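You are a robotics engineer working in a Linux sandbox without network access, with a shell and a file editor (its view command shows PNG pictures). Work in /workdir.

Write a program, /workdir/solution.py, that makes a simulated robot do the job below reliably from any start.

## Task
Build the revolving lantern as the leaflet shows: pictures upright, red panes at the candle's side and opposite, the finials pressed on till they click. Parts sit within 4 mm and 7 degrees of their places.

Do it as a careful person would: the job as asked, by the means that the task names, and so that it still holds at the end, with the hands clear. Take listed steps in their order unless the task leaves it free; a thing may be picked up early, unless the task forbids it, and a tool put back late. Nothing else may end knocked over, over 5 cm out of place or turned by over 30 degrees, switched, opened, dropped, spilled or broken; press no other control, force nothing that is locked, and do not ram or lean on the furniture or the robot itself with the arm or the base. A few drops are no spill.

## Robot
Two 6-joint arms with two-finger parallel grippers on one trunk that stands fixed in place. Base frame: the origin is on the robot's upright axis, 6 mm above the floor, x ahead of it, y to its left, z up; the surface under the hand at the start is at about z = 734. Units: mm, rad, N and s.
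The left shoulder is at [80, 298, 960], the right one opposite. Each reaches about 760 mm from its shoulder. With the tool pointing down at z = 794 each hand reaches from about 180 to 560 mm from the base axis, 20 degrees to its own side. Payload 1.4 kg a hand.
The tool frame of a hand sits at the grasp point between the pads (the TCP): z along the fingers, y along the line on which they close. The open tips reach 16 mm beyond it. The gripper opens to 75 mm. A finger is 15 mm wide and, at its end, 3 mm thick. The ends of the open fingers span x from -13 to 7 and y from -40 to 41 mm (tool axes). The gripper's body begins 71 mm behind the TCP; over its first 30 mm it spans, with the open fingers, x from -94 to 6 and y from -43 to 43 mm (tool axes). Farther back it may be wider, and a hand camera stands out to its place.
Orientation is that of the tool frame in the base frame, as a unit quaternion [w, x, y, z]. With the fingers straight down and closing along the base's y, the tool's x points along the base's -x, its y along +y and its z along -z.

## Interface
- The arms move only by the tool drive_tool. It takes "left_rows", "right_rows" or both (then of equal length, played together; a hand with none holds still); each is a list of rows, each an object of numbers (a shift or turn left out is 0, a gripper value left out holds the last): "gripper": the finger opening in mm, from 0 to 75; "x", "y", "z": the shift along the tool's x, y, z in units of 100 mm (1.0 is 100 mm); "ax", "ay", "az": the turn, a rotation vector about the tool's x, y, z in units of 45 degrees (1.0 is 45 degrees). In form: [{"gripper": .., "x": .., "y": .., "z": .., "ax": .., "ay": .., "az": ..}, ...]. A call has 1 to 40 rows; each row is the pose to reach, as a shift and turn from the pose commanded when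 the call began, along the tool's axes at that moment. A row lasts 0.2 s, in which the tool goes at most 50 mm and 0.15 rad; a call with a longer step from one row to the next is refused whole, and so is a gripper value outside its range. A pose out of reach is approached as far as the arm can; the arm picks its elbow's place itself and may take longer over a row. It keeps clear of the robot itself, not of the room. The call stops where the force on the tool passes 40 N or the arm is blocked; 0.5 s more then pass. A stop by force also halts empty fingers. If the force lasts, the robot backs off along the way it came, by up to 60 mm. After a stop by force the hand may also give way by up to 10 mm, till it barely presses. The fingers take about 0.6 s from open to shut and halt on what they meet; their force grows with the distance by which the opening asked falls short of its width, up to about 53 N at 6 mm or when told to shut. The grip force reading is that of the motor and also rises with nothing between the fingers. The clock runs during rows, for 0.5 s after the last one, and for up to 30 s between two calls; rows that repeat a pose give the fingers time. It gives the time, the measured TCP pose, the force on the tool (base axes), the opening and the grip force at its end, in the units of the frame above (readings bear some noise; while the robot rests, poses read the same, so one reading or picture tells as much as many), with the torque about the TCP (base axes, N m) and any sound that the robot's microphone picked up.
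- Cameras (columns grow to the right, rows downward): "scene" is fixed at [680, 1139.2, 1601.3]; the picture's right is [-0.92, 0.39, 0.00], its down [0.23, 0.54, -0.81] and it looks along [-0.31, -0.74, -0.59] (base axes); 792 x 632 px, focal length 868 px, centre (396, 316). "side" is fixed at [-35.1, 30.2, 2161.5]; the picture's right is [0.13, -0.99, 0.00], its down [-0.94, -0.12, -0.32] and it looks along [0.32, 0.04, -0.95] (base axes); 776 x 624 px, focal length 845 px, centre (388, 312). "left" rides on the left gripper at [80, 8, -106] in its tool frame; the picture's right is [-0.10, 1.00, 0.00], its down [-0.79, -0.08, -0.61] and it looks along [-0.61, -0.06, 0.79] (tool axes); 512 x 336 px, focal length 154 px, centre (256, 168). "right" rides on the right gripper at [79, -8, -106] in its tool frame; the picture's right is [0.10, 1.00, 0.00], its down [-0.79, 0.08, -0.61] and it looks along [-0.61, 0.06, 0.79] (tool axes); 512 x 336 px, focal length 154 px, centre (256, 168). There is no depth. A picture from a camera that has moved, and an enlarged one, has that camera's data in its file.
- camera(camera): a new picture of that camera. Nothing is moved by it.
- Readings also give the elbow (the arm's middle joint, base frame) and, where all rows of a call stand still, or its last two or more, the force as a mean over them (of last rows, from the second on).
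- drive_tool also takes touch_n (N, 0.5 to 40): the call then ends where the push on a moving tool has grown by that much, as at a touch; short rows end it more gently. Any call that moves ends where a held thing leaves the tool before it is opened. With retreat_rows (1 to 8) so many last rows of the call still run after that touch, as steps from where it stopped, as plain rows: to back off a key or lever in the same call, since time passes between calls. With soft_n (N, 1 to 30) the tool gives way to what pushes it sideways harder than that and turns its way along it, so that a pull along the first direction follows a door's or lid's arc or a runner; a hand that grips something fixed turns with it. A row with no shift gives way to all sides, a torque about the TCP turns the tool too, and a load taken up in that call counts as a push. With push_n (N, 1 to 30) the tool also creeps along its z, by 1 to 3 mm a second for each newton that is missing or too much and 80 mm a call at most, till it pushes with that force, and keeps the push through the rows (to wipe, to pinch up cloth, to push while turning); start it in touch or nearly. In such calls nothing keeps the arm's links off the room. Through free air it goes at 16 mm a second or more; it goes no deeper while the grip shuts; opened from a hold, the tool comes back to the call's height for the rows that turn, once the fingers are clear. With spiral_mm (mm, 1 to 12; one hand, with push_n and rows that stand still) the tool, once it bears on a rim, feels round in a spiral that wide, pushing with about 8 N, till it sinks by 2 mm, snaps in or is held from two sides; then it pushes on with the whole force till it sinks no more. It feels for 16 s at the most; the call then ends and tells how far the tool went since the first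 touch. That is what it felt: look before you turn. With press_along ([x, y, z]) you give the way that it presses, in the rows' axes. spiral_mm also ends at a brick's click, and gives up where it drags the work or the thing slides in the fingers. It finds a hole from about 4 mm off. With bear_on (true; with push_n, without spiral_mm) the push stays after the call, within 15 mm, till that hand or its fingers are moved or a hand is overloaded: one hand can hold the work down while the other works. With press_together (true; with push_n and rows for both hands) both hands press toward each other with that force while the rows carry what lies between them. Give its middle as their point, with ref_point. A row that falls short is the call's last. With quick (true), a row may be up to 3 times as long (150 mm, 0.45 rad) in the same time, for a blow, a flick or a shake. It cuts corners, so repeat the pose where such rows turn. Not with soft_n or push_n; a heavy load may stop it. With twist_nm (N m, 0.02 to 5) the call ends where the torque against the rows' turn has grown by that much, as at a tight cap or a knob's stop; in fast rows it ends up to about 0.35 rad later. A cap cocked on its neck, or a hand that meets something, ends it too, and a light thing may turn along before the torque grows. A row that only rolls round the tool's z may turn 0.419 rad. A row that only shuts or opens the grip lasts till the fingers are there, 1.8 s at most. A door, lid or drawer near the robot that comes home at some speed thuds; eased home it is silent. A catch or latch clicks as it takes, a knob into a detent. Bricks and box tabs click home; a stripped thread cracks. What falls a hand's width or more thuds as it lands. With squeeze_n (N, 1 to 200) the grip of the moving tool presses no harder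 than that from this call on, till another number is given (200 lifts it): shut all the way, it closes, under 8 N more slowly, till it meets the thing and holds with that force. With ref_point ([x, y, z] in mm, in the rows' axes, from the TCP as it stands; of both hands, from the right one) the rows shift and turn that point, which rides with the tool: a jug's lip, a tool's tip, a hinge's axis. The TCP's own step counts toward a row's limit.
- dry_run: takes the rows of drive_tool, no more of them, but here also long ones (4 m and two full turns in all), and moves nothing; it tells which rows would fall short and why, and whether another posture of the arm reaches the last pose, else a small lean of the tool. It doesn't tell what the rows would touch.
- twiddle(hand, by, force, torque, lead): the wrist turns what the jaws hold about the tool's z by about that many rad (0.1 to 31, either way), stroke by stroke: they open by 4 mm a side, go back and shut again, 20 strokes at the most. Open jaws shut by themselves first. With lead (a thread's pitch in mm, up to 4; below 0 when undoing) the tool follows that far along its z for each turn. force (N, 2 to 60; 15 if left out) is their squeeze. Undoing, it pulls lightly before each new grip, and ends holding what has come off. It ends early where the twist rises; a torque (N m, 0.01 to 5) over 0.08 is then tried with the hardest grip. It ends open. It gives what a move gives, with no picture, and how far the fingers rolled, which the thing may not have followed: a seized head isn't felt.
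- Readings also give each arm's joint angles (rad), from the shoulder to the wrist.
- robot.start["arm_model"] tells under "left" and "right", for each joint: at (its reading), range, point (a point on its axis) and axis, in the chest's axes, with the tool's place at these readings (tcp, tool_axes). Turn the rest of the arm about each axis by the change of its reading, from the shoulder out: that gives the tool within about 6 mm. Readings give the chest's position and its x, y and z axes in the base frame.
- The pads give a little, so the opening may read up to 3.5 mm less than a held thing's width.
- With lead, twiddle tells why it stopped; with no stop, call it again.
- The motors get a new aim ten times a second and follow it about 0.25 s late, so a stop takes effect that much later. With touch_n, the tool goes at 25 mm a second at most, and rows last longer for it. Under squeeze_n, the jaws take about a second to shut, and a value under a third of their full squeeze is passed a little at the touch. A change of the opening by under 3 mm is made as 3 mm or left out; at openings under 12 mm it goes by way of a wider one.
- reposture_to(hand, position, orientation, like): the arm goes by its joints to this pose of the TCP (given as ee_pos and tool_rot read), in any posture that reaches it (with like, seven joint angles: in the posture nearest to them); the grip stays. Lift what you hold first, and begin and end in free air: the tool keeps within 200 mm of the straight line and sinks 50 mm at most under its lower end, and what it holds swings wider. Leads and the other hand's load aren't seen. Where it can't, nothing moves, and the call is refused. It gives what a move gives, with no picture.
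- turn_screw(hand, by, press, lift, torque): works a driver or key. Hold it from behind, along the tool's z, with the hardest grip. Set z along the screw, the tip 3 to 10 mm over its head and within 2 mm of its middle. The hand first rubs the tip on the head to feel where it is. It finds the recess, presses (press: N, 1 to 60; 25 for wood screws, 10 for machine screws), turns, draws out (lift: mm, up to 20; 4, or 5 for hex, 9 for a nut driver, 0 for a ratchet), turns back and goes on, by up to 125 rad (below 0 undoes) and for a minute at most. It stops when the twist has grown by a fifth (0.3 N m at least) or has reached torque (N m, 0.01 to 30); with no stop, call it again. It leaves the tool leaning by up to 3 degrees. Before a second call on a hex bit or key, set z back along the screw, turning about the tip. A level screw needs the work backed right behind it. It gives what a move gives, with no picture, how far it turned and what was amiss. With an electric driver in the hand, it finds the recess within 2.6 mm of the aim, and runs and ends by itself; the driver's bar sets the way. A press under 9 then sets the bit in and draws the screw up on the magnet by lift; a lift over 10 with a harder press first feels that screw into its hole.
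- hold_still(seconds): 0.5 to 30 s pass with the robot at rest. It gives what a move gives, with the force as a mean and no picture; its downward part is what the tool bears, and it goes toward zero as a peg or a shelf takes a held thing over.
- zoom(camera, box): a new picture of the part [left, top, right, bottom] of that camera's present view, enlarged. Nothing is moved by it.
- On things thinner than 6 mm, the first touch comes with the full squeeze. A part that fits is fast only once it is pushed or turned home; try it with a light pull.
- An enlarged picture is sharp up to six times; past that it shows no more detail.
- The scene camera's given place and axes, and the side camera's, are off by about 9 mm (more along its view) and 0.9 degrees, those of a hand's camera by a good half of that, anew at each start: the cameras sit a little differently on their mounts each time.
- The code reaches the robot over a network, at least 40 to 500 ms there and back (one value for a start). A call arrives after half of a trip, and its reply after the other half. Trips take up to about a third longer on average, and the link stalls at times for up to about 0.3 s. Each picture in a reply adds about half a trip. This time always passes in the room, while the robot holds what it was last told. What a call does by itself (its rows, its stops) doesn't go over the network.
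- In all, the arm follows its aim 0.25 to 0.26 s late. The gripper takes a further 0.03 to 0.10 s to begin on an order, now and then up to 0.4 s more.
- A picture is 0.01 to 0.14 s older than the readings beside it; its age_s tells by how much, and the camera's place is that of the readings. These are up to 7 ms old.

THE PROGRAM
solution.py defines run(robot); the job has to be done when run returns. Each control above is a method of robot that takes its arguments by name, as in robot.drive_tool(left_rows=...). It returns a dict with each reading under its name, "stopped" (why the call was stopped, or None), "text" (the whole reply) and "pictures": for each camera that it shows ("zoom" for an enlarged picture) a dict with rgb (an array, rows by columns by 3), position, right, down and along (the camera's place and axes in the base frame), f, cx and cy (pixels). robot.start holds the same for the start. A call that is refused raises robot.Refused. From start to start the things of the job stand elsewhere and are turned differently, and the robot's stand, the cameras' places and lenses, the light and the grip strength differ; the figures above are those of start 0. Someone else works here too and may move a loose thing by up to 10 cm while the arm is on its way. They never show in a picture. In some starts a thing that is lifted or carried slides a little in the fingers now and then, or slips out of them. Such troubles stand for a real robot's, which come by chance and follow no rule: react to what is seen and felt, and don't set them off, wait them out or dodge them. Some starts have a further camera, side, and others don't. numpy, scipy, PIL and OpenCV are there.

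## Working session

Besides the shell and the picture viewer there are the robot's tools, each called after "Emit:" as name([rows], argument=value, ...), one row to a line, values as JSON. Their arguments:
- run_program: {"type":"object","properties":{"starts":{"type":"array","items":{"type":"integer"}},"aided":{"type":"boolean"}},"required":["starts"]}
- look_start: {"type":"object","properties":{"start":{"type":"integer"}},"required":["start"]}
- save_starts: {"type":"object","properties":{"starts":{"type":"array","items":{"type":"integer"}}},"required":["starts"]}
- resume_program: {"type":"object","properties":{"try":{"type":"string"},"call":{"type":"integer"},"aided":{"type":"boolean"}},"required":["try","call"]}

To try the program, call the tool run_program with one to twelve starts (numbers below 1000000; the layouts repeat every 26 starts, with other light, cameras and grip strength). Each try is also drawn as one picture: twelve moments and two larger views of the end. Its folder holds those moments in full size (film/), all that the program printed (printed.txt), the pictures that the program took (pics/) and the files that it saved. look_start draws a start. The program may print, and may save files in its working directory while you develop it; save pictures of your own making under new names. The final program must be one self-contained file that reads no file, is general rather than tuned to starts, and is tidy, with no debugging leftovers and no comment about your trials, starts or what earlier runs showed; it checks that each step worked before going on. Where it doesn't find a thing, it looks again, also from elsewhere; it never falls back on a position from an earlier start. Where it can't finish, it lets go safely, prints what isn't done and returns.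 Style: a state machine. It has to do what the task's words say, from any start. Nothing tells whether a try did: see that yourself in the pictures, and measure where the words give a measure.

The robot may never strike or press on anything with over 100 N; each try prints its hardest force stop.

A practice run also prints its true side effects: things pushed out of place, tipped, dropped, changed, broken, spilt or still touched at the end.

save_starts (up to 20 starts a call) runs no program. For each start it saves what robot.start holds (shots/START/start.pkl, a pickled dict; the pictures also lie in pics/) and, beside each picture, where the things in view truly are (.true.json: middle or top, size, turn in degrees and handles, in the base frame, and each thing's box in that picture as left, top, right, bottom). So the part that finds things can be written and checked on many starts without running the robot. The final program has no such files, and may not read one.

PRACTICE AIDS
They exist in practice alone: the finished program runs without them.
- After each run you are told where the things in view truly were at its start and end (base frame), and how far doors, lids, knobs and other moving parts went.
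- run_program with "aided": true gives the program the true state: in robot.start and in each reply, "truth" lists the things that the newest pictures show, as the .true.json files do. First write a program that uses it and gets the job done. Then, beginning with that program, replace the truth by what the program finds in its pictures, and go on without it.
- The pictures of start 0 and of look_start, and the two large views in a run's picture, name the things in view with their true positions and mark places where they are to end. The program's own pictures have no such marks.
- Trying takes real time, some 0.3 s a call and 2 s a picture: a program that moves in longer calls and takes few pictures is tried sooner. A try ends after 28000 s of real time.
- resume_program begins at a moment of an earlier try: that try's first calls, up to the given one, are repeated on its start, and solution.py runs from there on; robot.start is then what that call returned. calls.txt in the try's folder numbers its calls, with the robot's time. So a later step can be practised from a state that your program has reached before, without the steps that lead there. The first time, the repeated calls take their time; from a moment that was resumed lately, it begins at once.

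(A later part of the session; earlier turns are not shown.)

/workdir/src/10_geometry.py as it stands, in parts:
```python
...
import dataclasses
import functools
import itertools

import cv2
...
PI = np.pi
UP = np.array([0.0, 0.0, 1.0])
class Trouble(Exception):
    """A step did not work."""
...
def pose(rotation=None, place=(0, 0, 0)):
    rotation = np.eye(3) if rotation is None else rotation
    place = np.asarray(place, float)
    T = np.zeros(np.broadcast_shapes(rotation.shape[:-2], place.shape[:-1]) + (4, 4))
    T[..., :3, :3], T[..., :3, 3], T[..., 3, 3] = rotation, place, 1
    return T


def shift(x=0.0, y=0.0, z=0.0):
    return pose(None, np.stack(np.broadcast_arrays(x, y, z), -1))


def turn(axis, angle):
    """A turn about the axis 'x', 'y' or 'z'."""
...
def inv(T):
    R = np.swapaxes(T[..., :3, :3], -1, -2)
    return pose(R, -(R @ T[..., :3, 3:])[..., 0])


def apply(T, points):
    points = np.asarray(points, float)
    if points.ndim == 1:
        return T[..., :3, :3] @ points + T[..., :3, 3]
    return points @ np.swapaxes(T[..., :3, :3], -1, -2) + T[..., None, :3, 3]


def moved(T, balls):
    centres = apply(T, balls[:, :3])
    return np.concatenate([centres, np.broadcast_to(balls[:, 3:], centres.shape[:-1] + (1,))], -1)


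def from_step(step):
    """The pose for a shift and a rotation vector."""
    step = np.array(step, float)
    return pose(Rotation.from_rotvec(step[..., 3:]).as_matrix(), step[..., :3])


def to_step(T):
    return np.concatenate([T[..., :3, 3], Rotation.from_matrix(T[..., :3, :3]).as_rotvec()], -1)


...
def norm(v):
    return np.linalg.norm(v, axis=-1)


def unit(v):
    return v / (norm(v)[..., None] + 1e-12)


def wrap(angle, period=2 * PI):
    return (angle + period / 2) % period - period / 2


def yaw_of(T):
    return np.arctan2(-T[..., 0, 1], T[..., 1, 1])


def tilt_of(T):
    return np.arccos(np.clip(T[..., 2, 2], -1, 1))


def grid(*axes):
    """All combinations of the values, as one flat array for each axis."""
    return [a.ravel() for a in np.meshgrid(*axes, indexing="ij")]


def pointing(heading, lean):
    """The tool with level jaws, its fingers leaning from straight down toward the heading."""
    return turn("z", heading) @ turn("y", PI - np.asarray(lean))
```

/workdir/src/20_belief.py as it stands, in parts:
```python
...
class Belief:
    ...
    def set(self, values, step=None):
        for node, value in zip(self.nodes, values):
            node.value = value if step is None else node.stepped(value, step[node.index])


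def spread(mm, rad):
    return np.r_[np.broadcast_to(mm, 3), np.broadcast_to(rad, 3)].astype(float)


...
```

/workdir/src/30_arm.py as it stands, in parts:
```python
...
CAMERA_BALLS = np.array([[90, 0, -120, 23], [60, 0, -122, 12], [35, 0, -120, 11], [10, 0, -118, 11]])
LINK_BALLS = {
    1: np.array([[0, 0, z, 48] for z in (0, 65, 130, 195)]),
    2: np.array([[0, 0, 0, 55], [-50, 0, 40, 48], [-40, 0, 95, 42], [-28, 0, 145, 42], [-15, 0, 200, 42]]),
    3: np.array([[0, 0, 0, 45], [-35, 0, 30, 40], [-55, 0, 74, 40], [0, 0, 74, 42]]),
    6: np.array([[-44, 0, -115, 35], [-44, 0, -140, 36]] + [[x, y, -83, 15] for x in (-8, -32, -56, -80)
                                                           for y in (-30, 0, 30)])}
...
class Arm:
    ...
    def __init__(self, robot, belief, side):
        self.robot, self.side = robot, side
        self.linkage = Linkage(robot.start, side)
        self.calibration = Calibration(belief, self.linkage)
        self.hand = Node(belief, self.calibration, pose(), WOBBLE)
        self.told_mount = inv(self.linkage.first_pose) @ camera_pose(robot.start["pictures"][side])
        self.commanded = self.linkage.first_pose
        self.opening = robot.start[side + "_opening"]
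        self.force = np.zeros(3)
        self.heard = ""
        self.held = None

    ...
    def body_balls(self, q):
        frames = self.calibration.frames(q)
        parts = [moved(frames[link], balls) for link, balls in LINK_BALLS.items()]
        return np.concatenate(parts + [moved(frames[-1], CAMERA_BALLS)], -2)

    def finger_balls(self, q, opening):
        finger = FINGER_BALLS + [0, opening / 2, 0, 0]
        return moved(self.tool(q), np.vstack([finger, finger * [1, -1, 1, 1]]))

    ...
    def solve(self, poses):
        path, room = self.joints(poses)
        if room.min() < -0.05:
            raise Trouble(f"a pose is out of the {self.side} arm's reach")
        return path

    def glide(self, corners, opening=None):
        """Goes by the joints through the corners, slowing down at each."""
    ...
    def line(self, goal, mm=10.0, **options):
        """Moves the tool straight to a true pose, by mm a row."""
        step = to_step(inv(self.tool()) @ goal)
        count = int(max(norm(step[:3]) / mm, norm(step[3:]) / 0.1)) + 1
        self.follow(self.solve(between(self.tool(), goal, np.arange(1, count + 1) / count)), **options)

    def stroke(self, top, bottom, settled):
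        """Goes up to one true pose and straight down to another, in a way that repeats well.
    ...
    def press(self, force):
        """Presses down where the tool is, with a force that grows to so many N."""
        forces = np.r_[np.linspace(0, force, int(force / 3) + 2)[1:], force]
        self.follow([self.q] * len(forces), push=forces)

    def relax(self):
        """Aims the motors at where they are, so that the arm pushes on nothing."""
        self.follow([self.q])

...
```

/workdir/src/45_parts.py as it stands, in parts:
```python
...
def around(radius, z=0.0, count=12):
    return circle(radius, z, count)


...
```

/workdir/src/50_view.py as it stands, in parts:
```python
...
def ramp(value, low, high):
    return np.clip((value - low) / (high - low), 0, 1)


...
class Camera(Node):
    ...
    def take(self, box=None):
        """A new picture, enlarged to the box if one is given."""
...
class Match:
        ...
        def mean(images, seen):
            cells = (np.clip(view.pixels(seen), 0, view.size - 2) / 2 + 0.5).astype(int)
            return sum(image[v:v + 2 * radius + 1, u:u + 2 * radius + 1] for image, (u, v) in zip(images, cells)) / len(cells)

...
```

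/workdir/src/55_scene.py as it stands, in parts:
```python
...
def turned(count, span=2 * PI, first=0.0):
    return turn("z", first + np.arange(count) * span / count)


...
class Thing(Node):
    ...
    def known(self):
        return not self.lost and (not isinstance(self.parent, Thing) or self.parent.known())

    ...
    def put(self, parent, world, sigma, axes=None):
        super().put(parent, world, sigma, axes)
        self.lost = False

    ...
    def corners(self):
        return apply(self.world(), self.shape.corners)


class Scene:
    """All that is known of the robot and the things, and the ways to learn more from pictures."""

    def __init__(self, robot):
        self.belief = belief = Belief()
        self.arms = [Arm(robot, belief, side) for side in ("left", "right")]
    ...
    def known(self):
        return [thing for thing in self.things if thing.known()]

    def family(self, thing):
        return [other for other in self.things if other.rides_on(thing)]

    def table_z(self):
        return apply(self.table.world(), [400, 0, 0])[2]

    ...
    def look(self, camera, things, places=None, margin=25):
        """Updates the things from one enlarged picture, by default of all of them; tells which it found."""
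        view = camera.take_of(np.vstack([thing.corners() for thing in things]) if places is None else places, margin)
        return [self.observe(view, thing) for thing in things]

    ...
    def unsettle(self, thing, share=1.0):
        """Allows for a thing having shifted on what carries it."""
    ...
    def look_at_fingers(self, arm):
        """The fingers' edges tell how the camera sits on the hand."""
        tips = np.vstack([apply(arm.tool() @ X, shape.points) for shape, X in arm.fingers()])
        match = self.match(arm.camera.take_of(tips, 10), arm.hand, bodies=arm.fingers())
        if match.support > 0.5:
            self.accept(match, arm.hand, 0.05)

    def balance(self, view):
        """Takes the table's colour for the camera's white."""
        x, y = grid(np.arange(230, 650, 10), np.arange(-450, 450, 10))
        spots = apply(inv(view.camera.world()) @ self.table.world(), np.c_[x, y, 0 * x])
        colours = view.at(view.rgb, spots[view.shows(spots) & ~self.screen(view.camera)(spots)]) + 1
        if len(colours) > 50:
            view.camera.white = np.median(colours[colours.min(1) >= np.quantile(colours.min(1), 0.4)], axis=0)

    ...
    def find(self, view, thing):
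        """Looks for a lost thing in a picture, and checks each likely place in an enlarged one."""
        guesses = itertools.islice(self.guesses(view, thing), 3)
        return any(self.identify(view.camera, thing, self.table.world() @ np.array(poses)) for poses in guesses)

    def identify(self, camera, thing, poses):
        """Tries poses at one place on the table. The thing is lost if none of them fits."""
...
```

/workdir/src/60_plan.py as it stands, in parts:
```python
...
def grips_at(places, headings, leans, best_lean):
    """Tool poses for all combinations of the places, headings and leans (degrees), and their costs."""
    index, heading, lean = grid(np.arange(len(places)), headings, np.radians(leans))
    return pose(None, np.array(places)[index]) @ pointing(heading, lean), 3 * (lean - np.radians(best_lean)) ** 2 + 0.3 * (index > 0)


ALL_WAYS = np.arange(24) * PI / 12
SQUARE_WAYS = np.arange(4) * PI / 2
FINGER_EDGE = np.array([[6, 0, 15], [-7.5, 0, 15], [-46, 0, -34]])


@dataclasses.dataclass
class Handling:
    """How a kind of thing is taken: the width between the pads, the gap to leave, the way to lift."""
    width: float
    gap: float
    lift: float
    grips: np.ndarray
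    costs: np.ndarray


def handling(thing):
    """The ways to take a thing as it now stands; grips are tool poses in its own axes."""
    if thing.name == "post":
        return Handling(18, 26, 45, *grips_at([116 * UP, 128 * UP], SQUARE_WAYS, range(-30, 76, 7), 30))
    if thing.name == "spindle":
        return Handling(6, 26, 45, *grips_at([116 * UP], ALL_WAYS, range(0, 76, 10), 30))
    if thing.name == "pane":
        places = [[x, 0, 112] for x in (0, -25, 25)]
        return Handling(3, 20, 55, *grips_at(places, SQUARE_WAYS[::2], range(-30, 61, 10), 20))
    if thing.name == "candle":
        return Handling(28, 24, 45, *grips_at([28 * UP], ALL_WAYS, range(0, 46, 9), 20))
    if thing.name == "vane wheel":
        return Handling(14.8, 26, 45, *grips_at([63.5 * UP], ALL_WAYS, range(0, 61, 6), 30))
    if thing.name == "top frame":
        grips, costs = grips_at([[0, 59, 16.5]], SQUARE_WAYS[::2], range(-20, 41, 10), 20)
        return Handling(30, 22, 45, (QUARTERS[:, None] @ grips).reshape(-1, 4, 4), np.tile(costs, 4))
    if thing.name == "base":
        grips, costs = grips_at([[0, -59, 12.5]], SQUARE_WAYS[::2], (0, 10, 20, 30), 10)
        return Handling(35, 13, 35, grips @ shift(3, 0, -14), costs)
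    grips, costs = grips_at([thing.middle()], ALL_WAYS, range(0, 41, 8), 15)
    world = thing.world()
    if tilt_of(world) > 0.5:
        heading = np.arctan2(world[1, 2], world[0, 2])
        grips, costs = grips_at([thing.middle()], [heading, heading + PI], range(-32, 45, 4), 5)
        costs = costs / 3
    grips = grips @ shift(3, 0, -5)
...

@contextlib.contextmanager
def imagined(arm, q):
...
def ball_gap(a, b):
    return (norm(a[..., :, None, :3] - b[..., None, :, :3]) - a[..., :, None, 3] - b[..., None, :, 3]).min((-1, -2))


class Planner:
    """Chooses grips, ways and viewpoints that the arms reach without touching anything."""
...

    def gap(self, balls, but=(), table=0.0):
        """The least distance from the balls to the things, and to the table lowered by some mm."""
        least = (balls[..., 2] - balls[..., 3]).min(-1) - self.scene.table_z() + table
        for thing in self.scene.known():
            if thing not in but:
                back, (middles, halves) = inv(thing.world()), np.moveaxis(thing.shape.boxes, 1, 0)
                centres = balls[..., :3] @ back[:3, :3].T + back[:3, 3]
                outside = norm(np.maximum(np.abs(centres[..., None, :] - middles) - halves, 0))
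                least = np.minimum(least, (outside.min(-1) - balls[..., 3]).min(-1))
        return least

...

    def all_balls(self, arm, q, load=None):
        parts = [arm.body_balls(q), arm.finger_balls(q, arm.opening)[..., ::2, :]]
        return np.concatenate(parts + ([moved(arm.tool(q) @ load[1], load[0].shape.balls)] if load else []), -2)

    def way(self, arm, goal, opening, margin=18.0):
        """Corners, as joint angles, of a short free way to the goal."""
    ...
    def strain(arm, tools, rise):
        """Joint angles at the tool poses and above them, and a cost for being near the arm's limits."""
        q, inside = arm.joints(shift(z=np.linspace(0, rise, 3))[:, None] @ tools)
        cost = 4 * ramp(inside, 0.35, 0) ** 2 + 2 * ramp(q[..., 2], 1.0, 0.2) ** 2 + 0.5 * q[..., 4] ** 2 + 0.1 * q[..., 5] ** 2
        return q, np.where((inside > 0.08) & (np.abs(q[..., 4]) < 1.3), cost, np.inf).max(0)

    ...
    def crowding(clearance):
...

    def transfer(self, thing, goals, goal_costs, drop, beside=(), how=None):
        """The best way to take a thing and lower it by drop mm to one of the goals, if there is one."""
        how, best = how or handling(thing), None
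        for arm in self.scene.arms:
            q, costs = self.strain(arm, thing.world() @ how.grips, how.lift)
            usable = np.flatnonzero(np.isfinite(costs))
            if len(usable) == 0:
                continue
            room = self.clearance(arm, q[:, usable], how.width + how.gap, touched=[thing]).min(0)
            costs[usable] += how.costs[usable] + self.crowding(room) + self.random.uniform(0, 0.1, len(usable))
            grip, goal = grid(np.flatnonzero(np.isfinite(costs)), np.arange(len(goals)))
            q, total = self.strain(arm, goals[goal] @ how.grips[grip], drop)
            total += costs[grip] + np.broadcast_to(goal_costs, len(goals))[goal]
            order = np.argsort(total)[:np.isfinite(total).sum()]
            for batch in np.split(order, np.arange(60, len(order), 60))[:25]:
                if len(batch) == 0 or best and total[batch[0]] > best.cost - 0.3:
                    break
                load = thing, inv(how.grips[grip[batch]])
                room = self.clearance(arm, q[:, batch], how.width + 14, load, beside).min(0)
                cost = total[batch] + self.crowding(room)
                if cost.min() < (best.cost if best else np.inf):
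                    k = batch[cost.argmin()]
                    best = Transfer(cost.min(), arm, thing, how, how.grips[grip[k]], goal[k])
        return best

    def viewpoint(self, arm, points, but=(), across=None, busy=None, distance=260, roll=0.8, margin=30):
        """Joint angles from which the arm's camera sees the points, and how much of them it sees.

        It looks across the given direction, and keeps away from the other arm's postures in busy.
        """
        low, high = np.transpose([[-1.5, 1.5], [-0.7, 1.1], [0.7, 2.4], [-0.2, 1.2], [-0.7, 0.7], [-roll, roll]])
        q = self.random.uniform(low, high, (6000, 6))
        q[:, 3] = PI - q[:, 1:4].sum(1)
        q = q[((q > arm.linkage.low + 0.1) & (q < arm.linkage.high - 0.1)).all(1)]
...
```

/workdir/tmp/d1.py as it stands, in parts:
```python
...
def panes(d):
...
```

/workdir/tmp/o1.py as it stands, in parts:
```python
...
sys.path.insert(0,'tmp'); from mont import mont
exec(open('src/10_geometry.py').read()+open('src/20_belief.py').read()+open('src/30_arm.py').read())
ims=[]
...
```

```bash
cd /workdir && python3 - <<'EOF'
p='src/60_plan.py'; s=open(p).read()
a=s.index('ALL_WAYS ='); b=s.index('@contextlib.contextmanager')
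s=s[:a]+'''ALL_WAYS = np.arange(24) * PI / 12
SQUARE_WAYS = np.arange(4) * PI / 2
FINGER_EDGE = np.array([[6, 0, 15], [-7.5, 0, 15], [-46, 0, -34]])
HOVER = 22.0        # a part is brought this far over its seat's rim before it is lowered


@dataclasses.dataclass
class Handling:
    """How a thing is taken: the width between the pads, the gap to leave, the way to lift, tool poses on it."""
    width: float
    gap: float
    lift: float
    grips: np.ndarray
    costs: np.ndarray


def low_grips(thing, height):
    """Grips with the fingertips at that height of a thing's axis, and clear of what it rests on."""
    world = thing.world()
    heading = np.arctan2(world[1, 2], world[0, 2])
    ways = ([heading, heading + PI], range(-32, 49, 8)) if tilt_of(world) > 0.8 else (ALL_WAYS, range(0, 41, 8))
    grips, costs = grips_at([apply(world, height * UP)], *ways, 15)
    grips = grips @ shift(z=-10)
    short = thing.corners()[:, 2].min() + 2 - apply(grips, FINGER_EDGE)[..., 2].min(1)
    return inv(world) @ shift(z=np.maximum(short, 0)) @ grips, costs / 2


def handling(thing):
    """The ways to take a thing as it now stands or lies."""
    lying = tilt_of(thing.world()) > 0.8
    if thing.name == "finial":
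        return Handling(18.5, 20, 45, *low_grips(thing, 12 if lying else 9))
    if thing.name == "post":
        upright = grips_at([116 * UP, 128 * UP], SQUARE_WAYS, range(-30, 76, 7), 30)
        return Handling(18, 26, 45, *(low_grips(thing, 105) if lying else upright))
    if thing.name == "spindle":
        upright = grips_at([116 * UP], ALL_WAYS, range(0, 76, 10), 30)
        return Handling(6, 26, 45, *(low_grips(thing, 70) if lying else upright))
    if thing.name == "candle":
        upright = grips_at([28 * UP], ALL_WAYS, range(0, 46, 9), 20)
        return Handling(28, 24, 45, *(low_grips(thing, 21) if lying else upright))
    if thing.name == "vane wheel":
        return Handling(14.8, 26, 45, *grips_at([63.5 * UP], ALL_WAYS, range(0, 61, 6), 30))
    if thing.name == "pane":
        places = [[x, 0, 112] for x in (0, -20, 20)]
        return Handling(3, 20, 55, *grips_at(places, SQUARE_WAYS[::2], range(-30, 61, 10), 20))
    if thing.name == "top frame":
        grips, costs = grips_at([[0, 59, 17]], SQUARE_WAYS[::2], range(-20, 41, 10), 20)
        return Handling(30, 22, 45, (QUARTERS[:, None] @ grips).reshape(-1, 4, 4), np.tile(costs, 4))
    if thing.name == "pane rack":
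        places = [[x, y, 32] for x in (-20, -46) for y in (PANE_SLOTS[0], PANE_SLOTS[-1])]
        grips, costs = grips_at(places, [0, -0.15, 0.15], (10, 25, 40, 50, 54), 30)
        costs += 10 * np.abs(yaw_of(grips))
        return Handling(17.6, 17, 30, (QUARTERS[::2, None] @ grips).reshape(-1, 4, 4), np.tile(costs, 2))
    grips, costs = grips_at([[0, -59, 12.5]], SQUARE_WAYS[::2], (0, 10, 20, 30), 10)
    return Handling(33, 15, 35, grips @ shift(3, 0, -14), costs)


@dataclasses.dataclass
class Seat:
    """A place for a thing, carried by a node. The poses where() @ turns will all do, each at its cost."""
    name: str
    on: Node
    where: typing.Callable
    turns: np.ndarray
    costs: typing.Any = 0.0
    depth: float = 0.0      # how far the part goes in
    tip: float = 0.0        # the height on the part of what goes in first
    spare: float = 0.0      # the last of the way, which the fingers can't go
    part: Thing = None

    def goals(self):
        return shift(z=self.spare) @ self.where() @ self.turns


@dataclasses.dataclass
class Transfer:
    """An arm, its grip on a thing, and the turn in which it brings the thing to a seat."""
    cost: float
    arm: Arm
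    thing: Thing
    how: Handling
    grip: np.ndarray
    turn: np.ndarray


def cheapest(transfers):
    return min(filter(None, transfers), key=lambda transfer: transfer.cost, default=None)


'''+s[b:]
a=s.index('    def gap('); b=s.index('    def all_balls')
s=s[:a]+'''    def gap(self, balls, but=(), floors=(), table=0.0):
        """The least distance from the balls to things and table. The table and the floors count as that much lower."""
        least = (balls[..., 2] - balls[..., 3]).min(-1) - self.scene.table_z() + table
        for thing in self.scene.known():
            if thing not in but:
                least = np.minimum(least, thing.gap(balls) + table * (thing in floors))
        return least

    def clearance(self, arm, q, opening, load=None, gripped=(), beside=()):
        """The room (mm) around the arm. load is a thing and its pose in the tool's axes.

        The fingers may touch the things in gripped, and the load those in beside.
        """
        scene, body, fingers = self.scene, arm.body_balls(q), arm.finger_balls(q, opening)
        upper, carried = len(LINK_BALLS[1]), scene.family(load[0]) if load else []
        hand = np.concatenate([body[..., -len(CAMERA_BALLS) - len(LINK_BALLS[6]):, :], fingers[..., ::4, :]], -2)
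        gaps = [self.gap(body[..., upper:, :], carried, table=4), ball_gap(hand, body[..., :upper + 4, :]) + 8,
                self.gap(fingers, [*carried, *gripped], (scene.base, scene.frame), 12)]
        if load:
            balls = moved(arm.tool(q) @ load[1], load[0].shape.balls)
            gaps += [self.gap(balls, [*carried, *beside], table=15), ball_gap(balls, body[..., :upper, :])]
        return np.min(gaps, 0)

'''+s[b:]
a=s.index('    def transfer('); b=s.index('    def viewpoint')
s=s[:a]+'''    def grip_costs(self, arm, thing, how):
        """The cost of taking a thing by each of its grips; infinite where the arm can't."""
        q, costs = self.strain(arm, thing.world() @ how.grips, how.lift)
        usable = np.flatnonzero(np.isfinite(costs))
        if len(usable):
            room = self.clearance(arm, q[:, usable], how.width + how.gap, gripped=[thing]).min(0)
            costs[usable] += how.costs[usable] + self.crowding(room) + self.random.uniform(0, 0.1, len(usable))
        return costs

    def delivery(self, arm, thing, how, costs, seat):
        """The best of an arm's grips and a seat's turns for lowering a thing into it, if any will do."""
        grip, goal = grid(np.flatnonzero(np.isfinite(costs)), np.arange(len(seat.turns)))
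        if len(grip) == 0:
            return None
        q, total = self.strain(arm, seat.goals()[goal] @ how.grips[grip], seat.depth + HOVER)
        total += costs[grip] + np.broadcast_to(seat.costs, len(seat.turns))[goal]
        order, best = np.argsort(total)[:min(1500, np.isfinite(total).sum())], None
        for first in range(0, len(order), 60):
            batch = order[first:first + 60]
            if best and total[batch[0]] > best.cost - 0.3:
                break
            load = thing, inv(how.grips[grip[batch]])
            room = self.clearance(arm, q[:, batch], how.width + 14, load, beside=self.scene.family(seat.on)).min(0)
            cost = total[batch] + self.crowding(room)
            if np.isfinite(cost.min()):
                k = batch[cost.argmin()]
                best = cheapest([best, Transfer(cost.min(), arm, thing, how, how.grips[grip[k]], seat.turns[goal[k]])])
        return best

    def transfer(self, thing, seat):
        """The best way to take a thing from where it is to a seat, if there is one."""
        how = handling(thing)
        return cheapest(self.delivery(arm, thing, how, self.grip_costs(arm, thing, how), seat) for arm in self.scene.arms)

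    def onward(self, arm, seat):
        """The best way to bring what an arm holds to a seat, if there is one."""
        how = Handling(arm.opening, 0, 0, inv(arm.held.value)[None], np.zeros(1))
        return self.delivery(arm, arm.held, how, how.costs, seat)

'''+s[b:]
open(p,'w').write(s)
p='src/10_geometry.py'; s=open(p).read()
s=s.replace('import functools\nimport itertools\n','import enum\nimport functools\nimport itertools\nimport typing\n'); open(p,'w').write(s)
p='src/55_scene.py'; s=open(p).read()
s=s.replace('''        return apply(self.world(), self.shape.corners)
''','''        return apply(self.world(), self.shape.corners)

    def gap(self, balls):
        """The least distance to the balls."""
        back, (middles, halves) = inv(self.world()), np.moveaxis(self.shape.boxes, 1, 0)
        centres = balls[..., :3] @ back[:3, :3].T + back[:3, 3]
        return (norm(np.maximum(np.abs(centres[..., None, :] - middles) - halves, 0)).min(-1) - balls[..., 3]).min(-1)
''')
open(p,'w').write(s)
EOF
cat > src/70_work.py <<'EOF'


# ---------------------------------------------------------------- skills

class Worker:
    """The moves that the job is made of. Each checks its outcome and raises Trouble if it is wrong."""

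    def __init__(self, scene):
        self.scene, self.planner = scene, Planner(scene)

    def travel(self, arm, goal, opening=None):
        widest = max(arm.opening, opening or 0)
        try:
            corners = self.planner.way(arm, goal, widest)
        except Trouble:
            arm.other.glide(self.planner.way(arm.other, self.rest(arm.other), arm.other.opening))
            corners = self.planner.way(arm, goal, widest, 10)
        arm.glide(corners, opening)

    @staticmethod
    def rest(arm):
        """The posture in which an arm is high and swung out of every camera's way."""
        out = np.sign(arm.linkage.root[1])
        return arm.solve(shift(100, 600 * out, 1080) @ pointing(1.4 * out, 0))

    def park(self, *arms):
        for arm in arms:
            if norm(arm.q - self.rest(arm)) > 0.2:
                self.travel(arm, self.rest(arm))

    def make_room(self, arm, postures):
        """Sends the other arm away if it is near these postures."""
        balls = self.planner.all_balls
        if ball_gap(balls(arm, postures), balls(arm.other, arm.other.q)).min() < 45:
            self.park(arm.other)

    def view(self, arm, things, **options):
        """Takes an arm's camera to where it sees the things, and looks at them."""
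        points = np.vstack([moved(thing.world(), thing.shape.balls)[::4, :3] for thing in things])
        self.travel(arm, self.planner.viewpoint(arm, points, things, **options))
        return self.scene.look(arm.camera, things)

    def relocate(self, camera, thing):
        """Makes sure where a thing is before the fingers go down to it."""
        scene, before = self.scene, thing.world()
        if thing.name == "finial" and thing.parent is scene.table:
            spot = shift(*thing.middle()[:2], scene.table_z())
            found = scene.identify(camera, thing, spot @ turn("z", yaw_of(before)) @ thing.rests)
        else:
            carriers = [thing.parent] if isinstance(thing.parent, Thing) else []
            scene.unsettle(thing, 0.2)
            found = scene.look(camera, [*carriers, thing], thing.corners(), 40)[-1]
        if not found:
            (thing.parent if thing.parent in (scene.post_rack, scene.pane_rack) else thing).lost = True
            raise Trouble(f"the {thing.name} is not where it was")
        change = to_step(inv(before) @ thing.world())
        if norm(change[:3]) > 20 or norm(change[3:]) > 0.25:
            raise Trouble(f"the {thing.name} lies otherwise than planned for")

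    def grasp(self, plan):
        """Goes down round a thing with open fingers and shuts them on it."""
        arm, thing, how = plan.arm, plan.thing, plan.how

        def tool(height):
            return shift(z=height) @ thing.world() @ plan.grip

        postures = arm.solve(tool(np.array([how.lift, 0])))
        self.make_room(arm, postures)
        self.travel(arm, postures[0], how.width + how.gap)
        self.relocate(arm.camera, thing)
        bias = np.zeros(6)
        for top, bottom in (how.lift, how.lift - 18), (how.lift - 6, 3), (18, 0), (18, 0), (18, 0):
            arm.stroke(*tool(np.array([top, bottom])) @ from_step(-bias), 0.5)
            miss = to_step(inv(tool(bottom)) @ arm.tool())
            bias += 0.6 * miss
            if bottom == 0 and norm(miss[:3]) < 2:
                break
        arm.grip(0)
        if not how.width - 4.5 < arm.opening < how.width + 4:
            arm.grip(how.width + how.gap)
            raise Trouble(f"the fingers missed the {thing.name}")
        held = inv(arm.tool()) @ thing.world()
        step = to_step(held @ plan.grip) * [1, 0, 1, 0, 1, 0]
        thing.put(arm.hand, arm.tool() @ from_step(step) @ inv(plan.grip), spread([2, 1, 2], 0.04), arm.tool())
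        arm.held, arm.held_width = thing, arm.opening

    def pick(self, plan):
        self.grasp(plan)
        plan.arm.line(shift(z=plan.how.lift) @ plan.arm.tool(), 7)
        self.check_grip(plan.arm)

    def check_grip(self, arm):
        thing = arm.held
        self.scene.unsettle(thing, 0.3)
        if arm.opening < arm.held_width - 2.5 or self.scene.look(arm.camera, [thing]) == [False]:
            raise Trouble(f"the {thing.name} is not in the fingers as it was taken")

    def carry(self, arm, seat):
        """Brings the held thing over a seat, with the other hand's camera watching. Returns its turn there."""
        plan = self.planner.onward(arm, seat)
        if plan is None:
            raise Trouble(f"the {arm.held.name} can't get to {seat.name} as it is held")
        goal = seat.where() @ plan.turn
        postures = arm.solve(shift(z=[seat.depth, seat.spare, seat.depth + HOVER]) @ goal @ plan.grip)
        if seat.depth:
            balls = arm.held.shape.balls[:, :3]
            lowest = balls[balls[:, 2] < balls[:, 2].min() + 1]
            points = np.vstack([part[np.linspace(0, len(part) - 1, 12).astype(int)] for part in (lowest, balls)])
            points = apply(shift(z=seat.depth) @ goal, points)
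            across = points.mean(0) - (arm.tool(postures[0]) @ arm.camera.value)[:3, 3]
            self.travel(arm.other, self.planner.viewpoint(arm.other, points, [arm.held], across, postures), 75)
        else:
            self.make_room(arm, postures)
        self.travel(arm, postures[-1])
        return plan.turn

    def watch(self, arm, seat, part, cameras):
        """Looks at a part and what is round its seat; tells whether any camera found the part."""
        scene = self.scene
        places = np.vstack([part.corners(), part.corners() - min(seat.depth, 25) * UP])
        around_it = [thing for thing in scene.family(seat.on) if thing is not part]
        return any([scene.look(camera, [*around_it, part], places)[-1] for camera in cameras])

    def insert(self, arm, seat, spin):
        """Lowers the held part into its seat, in strokes that each make up for the last ones' misses."""
        part, bias, tip = arm.held, np.zeros(6), shift(z=seat.tip)
        cameras = [arm.other.camera, arm.camera] if seat.depth else [arm.camera]

        def tool(height):
            return shift(z=height) @ seat.where() @ spin @ tip @ from_step(-bias) @ inv(part.value @ tip)

        def miss(height):
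            return to_step(inv(shift(z=height) @ seat.where() @ spin @ tip) @ part.world() @ tip)

        def height_seen(share):
            self.scene.unsettle(part, share)
            if not self.watch(arm, seat, part, cameras):
                raise Trouble(f"the {part.name} is not seen in the fingers")
            return part.world()[2, 3] - (seat.where() @ spin)[2, 3]

        height_seen(0.4)
        for number in range(16):
            bottom = seat.depth + (4 if number == 0 else -6)
            arm.stroke(tool(seat.depth + 18), tool(bottom), 0.6)
            error = miss(bottom)
            bias += error * max(0.4, 0.8 / (number + 1)) * [1, 1, number == 0, 1, 1, 1]
            if seat.depth == 0 or height_seen(0.08) < seat.depth - 2.5:
                break
        else:
            raise Trouble(f"the {part.name} does not go into {seat.name}")
        arm.line(tool(seat.spare - 1.5), 5)
        for force in (8, 16, 26, None) if seat.depth and part.name != "finial" else ():
            if height_seen(0.15) < seat.spare + 1.5:
                break
            if force is None:
                raise Trouble(f"the {part.name} sticks in {seat.name}")
            arm.press(force)

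    def release(self, arm, carrier, world, lift):
        """Lets go of the held thing, which is expected to settle at that pose, and rises clear of it."""
        thing = arm.held
        arm.relax()
        arm.grip(arm.held_width + 15)
        arm.held = None
        thing.put(carrier, world, np.zeros(6))
        self.scene.unsettle(thing, 0.3)
        arm.line(shift(z=lift) @ arm.tool(), 7)

    def deliver(self, arm, seat):
        """Brings what an arm holds into a seat, lets go, and checks that it sits there."""
        part, spin = arm.held, self.carry(arm, seat)
        self.insert(arm, seat, spin)
        world = seat.where() @ spin
        if part.name == "finial" and seat.depth:
            world[2, 3] = part.world()[2, 3]
        self.release(arm, seat.on, world, 36)
        if not self.watch(arm, seat, part, [arm.other.camera, arm.camera] if seat.depth else [arm.camera]):
            part.lost = True
            raise Trouble(f"the {part.name} did not stay at {seat.name}")
        seat.part = part

    def press_home(self, seat):
        """Takes a finial on its peg from above and presses till it clicks."""
        finial = seat.part
        plan = self.planner.transfer(finial, Seat(seat.name, seat.on, finial.world, turned(1)))
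        if plan is None:
            raise Trouble(f"no hand reaches the finial on {seat.name}")
        arm = plan.arm
        self.grasp(plan)
        arm.heard = ""
        for force in 12, 22, 32:
            arm.press(force)
            if "click" in arm.heard:
                break
        clicked = "click" in arm.heard
        self.release(arm, seat.on, seat.where(), 36)
        return clicked
EOF
cat > src/80_job.py <<'EOF'


# ---------------------------------------------------------------- the lantern

class Lantern:
    """The seats of the parts. Pane k stands between posts k and k + 1; the even ones face the candle's side."""

    def __init__(self, base):
        self.base = base
        self.candle = Seat("the candle's well", base, self.on_base(*WELL, 4), turned(24), depth=16, spare=5)
        self.spindle = Seat("the centre hole", base, self.on_base(0, 0, 6), turned(24), depth=14)
        self.wheel = Seat("the spindle", base, self.on_part(self.spindle, 62), turned(24), depth=41, tip=34)
        self.posts = [Seat(f"socket {k + 1}", base, self.on_base(x, y, 6), turned(4), depth=14)
                      for k, (x, y) in enumerate(CORNERS)]
        self.panes = [Seat(f"side {k + 1}", base, functools.partial(self.between_posts, k), turned(2), depth=124)
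                      for k in range(4)]
        self.frame = Seat("the pegs", base, self.on_pegs, turned(4), depth=23)
        self.finials = [Seat(f"peg {k + 1}", base, self.on_part(post, 149), turned(24), depth=12)
                        for k, post in enumerate(self.posts)]

    def on_base(self, x, y, z):
        return lambda: self.base.world() @ shift(x, y, z)

    @staticmethod
    def on_part(seat, height):
        return lambda: seat.part.world() @ shift(z=height)

    def between_posts(self, k):
        posts = np.array([self.posts[(k + i) % 4].part.world() for i in (0, 1)])
        tops, up = apply(posts, 138 * UP), unit(posts[:, :3, 2].sum(0))
        normal = unit(np.cross(up, tops[0] - tops[1]))
        return pose(np.transpose([np.cross(normal, up), normal, up]), tops.mean(0) - 124 * up)

    def on_pegs(self):
        pegs = np.array([apply(seat.part.value, 160 * UP)[:2] for seat in self.posts]) @ [1, 1j]
        twist = np.angle((pegs / (CORNERS @ [1, 1j])).sum())
        return self.base.world() @ shift(pegs.mean().real, pegs.mean().imag, 144) @ turn("z", twist)


# ---------------------------------------------------------------- the job

class State(enum.Enum):
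    SURVEY = enum.auto()
    CALIBRATE = enum.auto()
    SEARCH = enum.auto()
    CHOOSE_SITE = enum.auto()
    PLACE_BASE = enum.auto()
    FIT_CANDLE = enum.auto()
    FIT_SPINDLE = enum.auto()
    FIT_WHEEL = enum.auto()
    FIT_POSTS = enum.auto()
    FIT_PANES = enum.auto()
    FIT_FRAME = enum.auto()
    FIT_FINIALS = enum.auto()
    RECOVER = enum.auto()
    GIVE_UP = enum.auto()
    DONE = enum.auto()


class Job:
    """The state machine. Each state is the method of its name, which returns the next state."""

    def __init__(self, robot):
        self.robot, self.scene = robot, Scene(robot)
        self.worker = Worker(self.scene)
        self.planner, self.lantern = self.worker.planner, Lantern(self.scene.base)
        self.state = self.interrupted = State.SURVEY
        self.troubles = 0
        self.site = None
        self.kept_free = np.zeros((0, 4))

    def run(self):
        while self.state is not State.DONE:
            self.step()

    def step(self):
        try:
            self.state = getattr(self, self.state.name.lower())()
        except (Trouble, self.robot.Refused) as trouble:
            print(f"{self.state.name}: {trouble}")
            self.troubles += 1
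            if self.state not in (State.RECOVER, State.SEARCH):
                self.interrupted = self.state
            self.state = State.DONE if self.state is State.GIVE_UP else State.RECOVER if self.troubles < 3 else State.GIVE_UP

    # ------------------------------------------------------------ finding things

    def lost(self):
        return [thing for thing in self.scene.things if thing.lost and thing.rests is not None]

    def search_with(self, camera):
        view = camera.take()
        self.scene.balance(view)
        for thing in self.lost():
            self.scene.find(view, thing)

    def survey(self):
        self.worker.park(*self.scene.arms)
        for camera in self.scene.fixed:
            self.search_with(camera)
        if self.scene.base.lost:
            raise Trouble("the base is not found")
        return State.CALIBRATE

    def calibrate(self):
        scene = self.scene
        for arm in sorted(scene.arms, key=lambda a: norm(a.linkage.root - scene.base.middle())):
            good = 0
            for number in range(9):
                good += self.worker.view(arm, [scene.base], roll=0.3 + 0.35 * min(number, 4), margin=50)[0] or 0
                if number == 0:
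                    scene.balance(arm.camera.take())
                    scene.look_at_fingers(arm)
                if good == 5:
                    break
            else:
                raise Trouble(f"the {arm.side} camera does not find the base")
            self.worker.park(arm)
        self.interrupted = State.CHOOSE_SITE
        return State.SEARCH

    def search(self):
        """Looks for lost things with the fixed cameras, then with the hands' cameras from place to place."""
        scene = self.scene
        for camera in scene.fixed:
            if self.lost():
                self.worker.park(*scene.arms)
                self.search_with(camera)
        for x, y in zip(*grid([350, 520], [0, -220, 220, -420, 420])):
            if set(self.lost()) - {scene.leaflet}:
                arm = min(scene.arms, key=lambda a: abs(a.linkage.root[1] - y) + 1000 * bool(a.held))
                spots = around(80) + [x, y, scene.table_z() + 10]
                self.worker.travel(arm, self.planner.viewpoint(arm, spots, distance=350, margin=60))
                self.search_with(arm.camera)
        if set(self.lost()) - {scene.leaflet}:
            raise Trouble("not found: " + ", ".join(thing.name for thing in self.lost()))
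        return self.interrupted

    # ------------------------------------------------------------ moving things about

    def loose(self):
        scene = self.scene
        return [thing for thing in (scene.wheel, scene.candle, scene.frame, *scene.finials) if thing.parent is scene.table]

    def free_spots(self, thing):
        """A seat on the table: places among the other things where this one is in nobody's way."""
        scene, here = self.scene, inv(self.scene.table.world()) @ thing.world()
        x, y = grid(np.arange(230, 560, 15), np.arange(-500, 560, 15))
        middle = apply(here, thing.shape.middle)
        radius = norm((apply(here, thing.shape.corners) - middle)[:, :2]).max()
        balls = np.c_[x, y, 0 * x + scene.table_z(), 0 * x + radius][:, None]
        room = np.minimum(self.planner.gap(balls, [thing], table=1000), ball_gap(balls, self.kept_free) + 15)
        outside = (np.c_[x, y, np.ones(len(x))] @ self.table_top.T).max(1) + radius
        costs = 4 * ramp(room, 55, 20) + 4 * ramp(outside, 0, 50) + norm(np.c_[x, y] - middle[:2]) / 300
        best = [k for k in np.argsort(costs) if room[k] > 18 and outside[k] < 50][:60:3]
        spot, angle = grid(best, wrap(ALL_WAYS[::2]))
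        turns = shift(x[spot], y[spot]) @ turn("z", angle) @ shift(*-middle[:2]) @ here
        return Seat("a free spot", scene.table, scene.table.world, turns, costs[spot] + 0.1 * np.abs(angle))

    def set_aside(self, zone):
        """Moves one loose thing out of a zone of balls; tells whether there was any."""
        things = [thing for thing in self.loose() if thing.gap(zone) < 0]
        for thing in things:
            if self.bring([thing], self.free_spots(thing)):
                return True
        if things:
            raise Trouble(f"the {things[0].name} can't be moved out of the way")
        return False

    def bring(self, things, seat):
        """Brings whichever of the things is handiest to a seat; tells whether any could be."""
        arm = next((arm for arm in self.scene.arms if arm.held in things), None)
        if arm is None:
            plan = cheapest(self.planner.transfer(thing, seat) for thing in things)
            if plan is None:
                return False
            arm = plan.arm
            self.worker.pick(plan)
        self.worker.deliver(arm, seat)
        self.troubles = 0
        return True

    def fit(self, things, seat):
        things = [thing for thing in things if thing.parent is not self.scene.base]
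        if not self.bring(things, seat):
            raise Trouble(f"no {things[0].name} can be brought to {seat.name}")

    def choose_site(self):
        """Finds a place for the base that both arms reach, clear of the racks."""
        scene = self.scene
        on_table = [thing for thing in scene.known() if thing.parent is scene.table]
        self.table_top = ConvexHull(np.vstack([thing.corners()[:, :2] for thing in on_table])).equations
        x, y = grid(np.arange(320, 470, 10), np.arange(-60, 120, 10))
        sites = shift(x, y)
        balls = moved(scene.table.world() @ sites, scene.base.shape.balls)
        room = self.planner.gap(balls, [scene.base, *self.loose()], table=1000)
        costs = ((x - 365) / 60) ** 2 + (y / 70) ** 2 + 12 * ramp(room, 70, 10) ** 2
        costs += 0.5 * sum(thing.gap(balls) < 22 for thing in self.loose())
        best = costs.argmin()
        angle, quarter = grid([0, -0.1, 0.1], SQUARE_WAYS)
        self.site = Seat("the site", scene.table, scene.table.world, sites[best] @ turn("z", angle + quarter), 10 * np.abs(angle))
        self.kept_free = balls[best] + [0, 0, 0, 45]
        return State.PLACE_BASE

    def place_base(self):
        if self.set_aside(self.kept_free - [0, 0, 0, 23]):
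            return State.PLACE_BASE
        self.fit([self.scene.base], self.site)
        return State.FIT_CANDLE

    # ------------------------------------------------------------ the leaflet's steps

    def fit_candle(self):
        self.fit([self.scene.candle], self.lantern.candle)
        return State.FIT_SPINDLE

    def fit_spindle(self):
        self.fit([self.scene.spindle], self.lantern.spindle)
        return State.FIT_WHEEL

    def fit_wheel(self):
        self.fit([self.scene.wheel], self.lantern.wheel)
        return State.FIT_POSTS

    def open_seats(self, seats, supply):
        """The seats without a part, those first that are farthest from the arm beside the supply."""
        root = min((arm.linkage.root for arm in self.scene.arms), key=lambda r: norm(r - supply.middle()))
        return sorted((seat for seat in seats if not seat.part), key=lambda seat: -norm(seat.where()[:3, 3] - root))

    def fit_posts(self):
        seats = self.open_seats(self.lantern.posts, self.scene.post_rack)
        if not seats:
            return State.FIT_PANES
        self.fit(self.scene.posts, seats[0])
        return State.FIT_POSTS

    def fit_panes(self):
        seats = self.open_seats(self.lantern.panes, self.scene.pane_rack)
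        if not seats:
            return State.FIT_FRAME
        red = seats[0] in self.lantern.panes[::2]
        self.fit(self.scene.panes[not red::2], seats[0])
        return State.FIT_PANES

    def fit_frame(self):
        self.fit([self.scene.frame], self.lantern.frame)
        return State.FIT_FINIALS

    def fit_finials(self):
        for seat in self.lantern.finials:
            if not seat.part and self.bring([f for f in self.scene.finials if f.parent is not self.scene.base], seat):
                print("clicked", self.worker.press_home(seat))
                return State.FIT_FINIALS
        return State.GIVE_UP

    # ------------------------------------------------------------ when something goes wrong

    def recover(self):
        for arm in self.scene.arms:
            arm.relax()
        return State.SEARCH

    def give_up(self):
        return State.DONE


def run(robot):
    Job(robot).run()
EOF
sed -i 's/^@dataclasses.dataclass$/@dataclasses.dataclass(eq=False)/' src/60_plan.py
sed -i 's/        self.held = None/        self.held, self.held_width = None, 0.0/' src/30_arm.py
```

```text
(no output)
```

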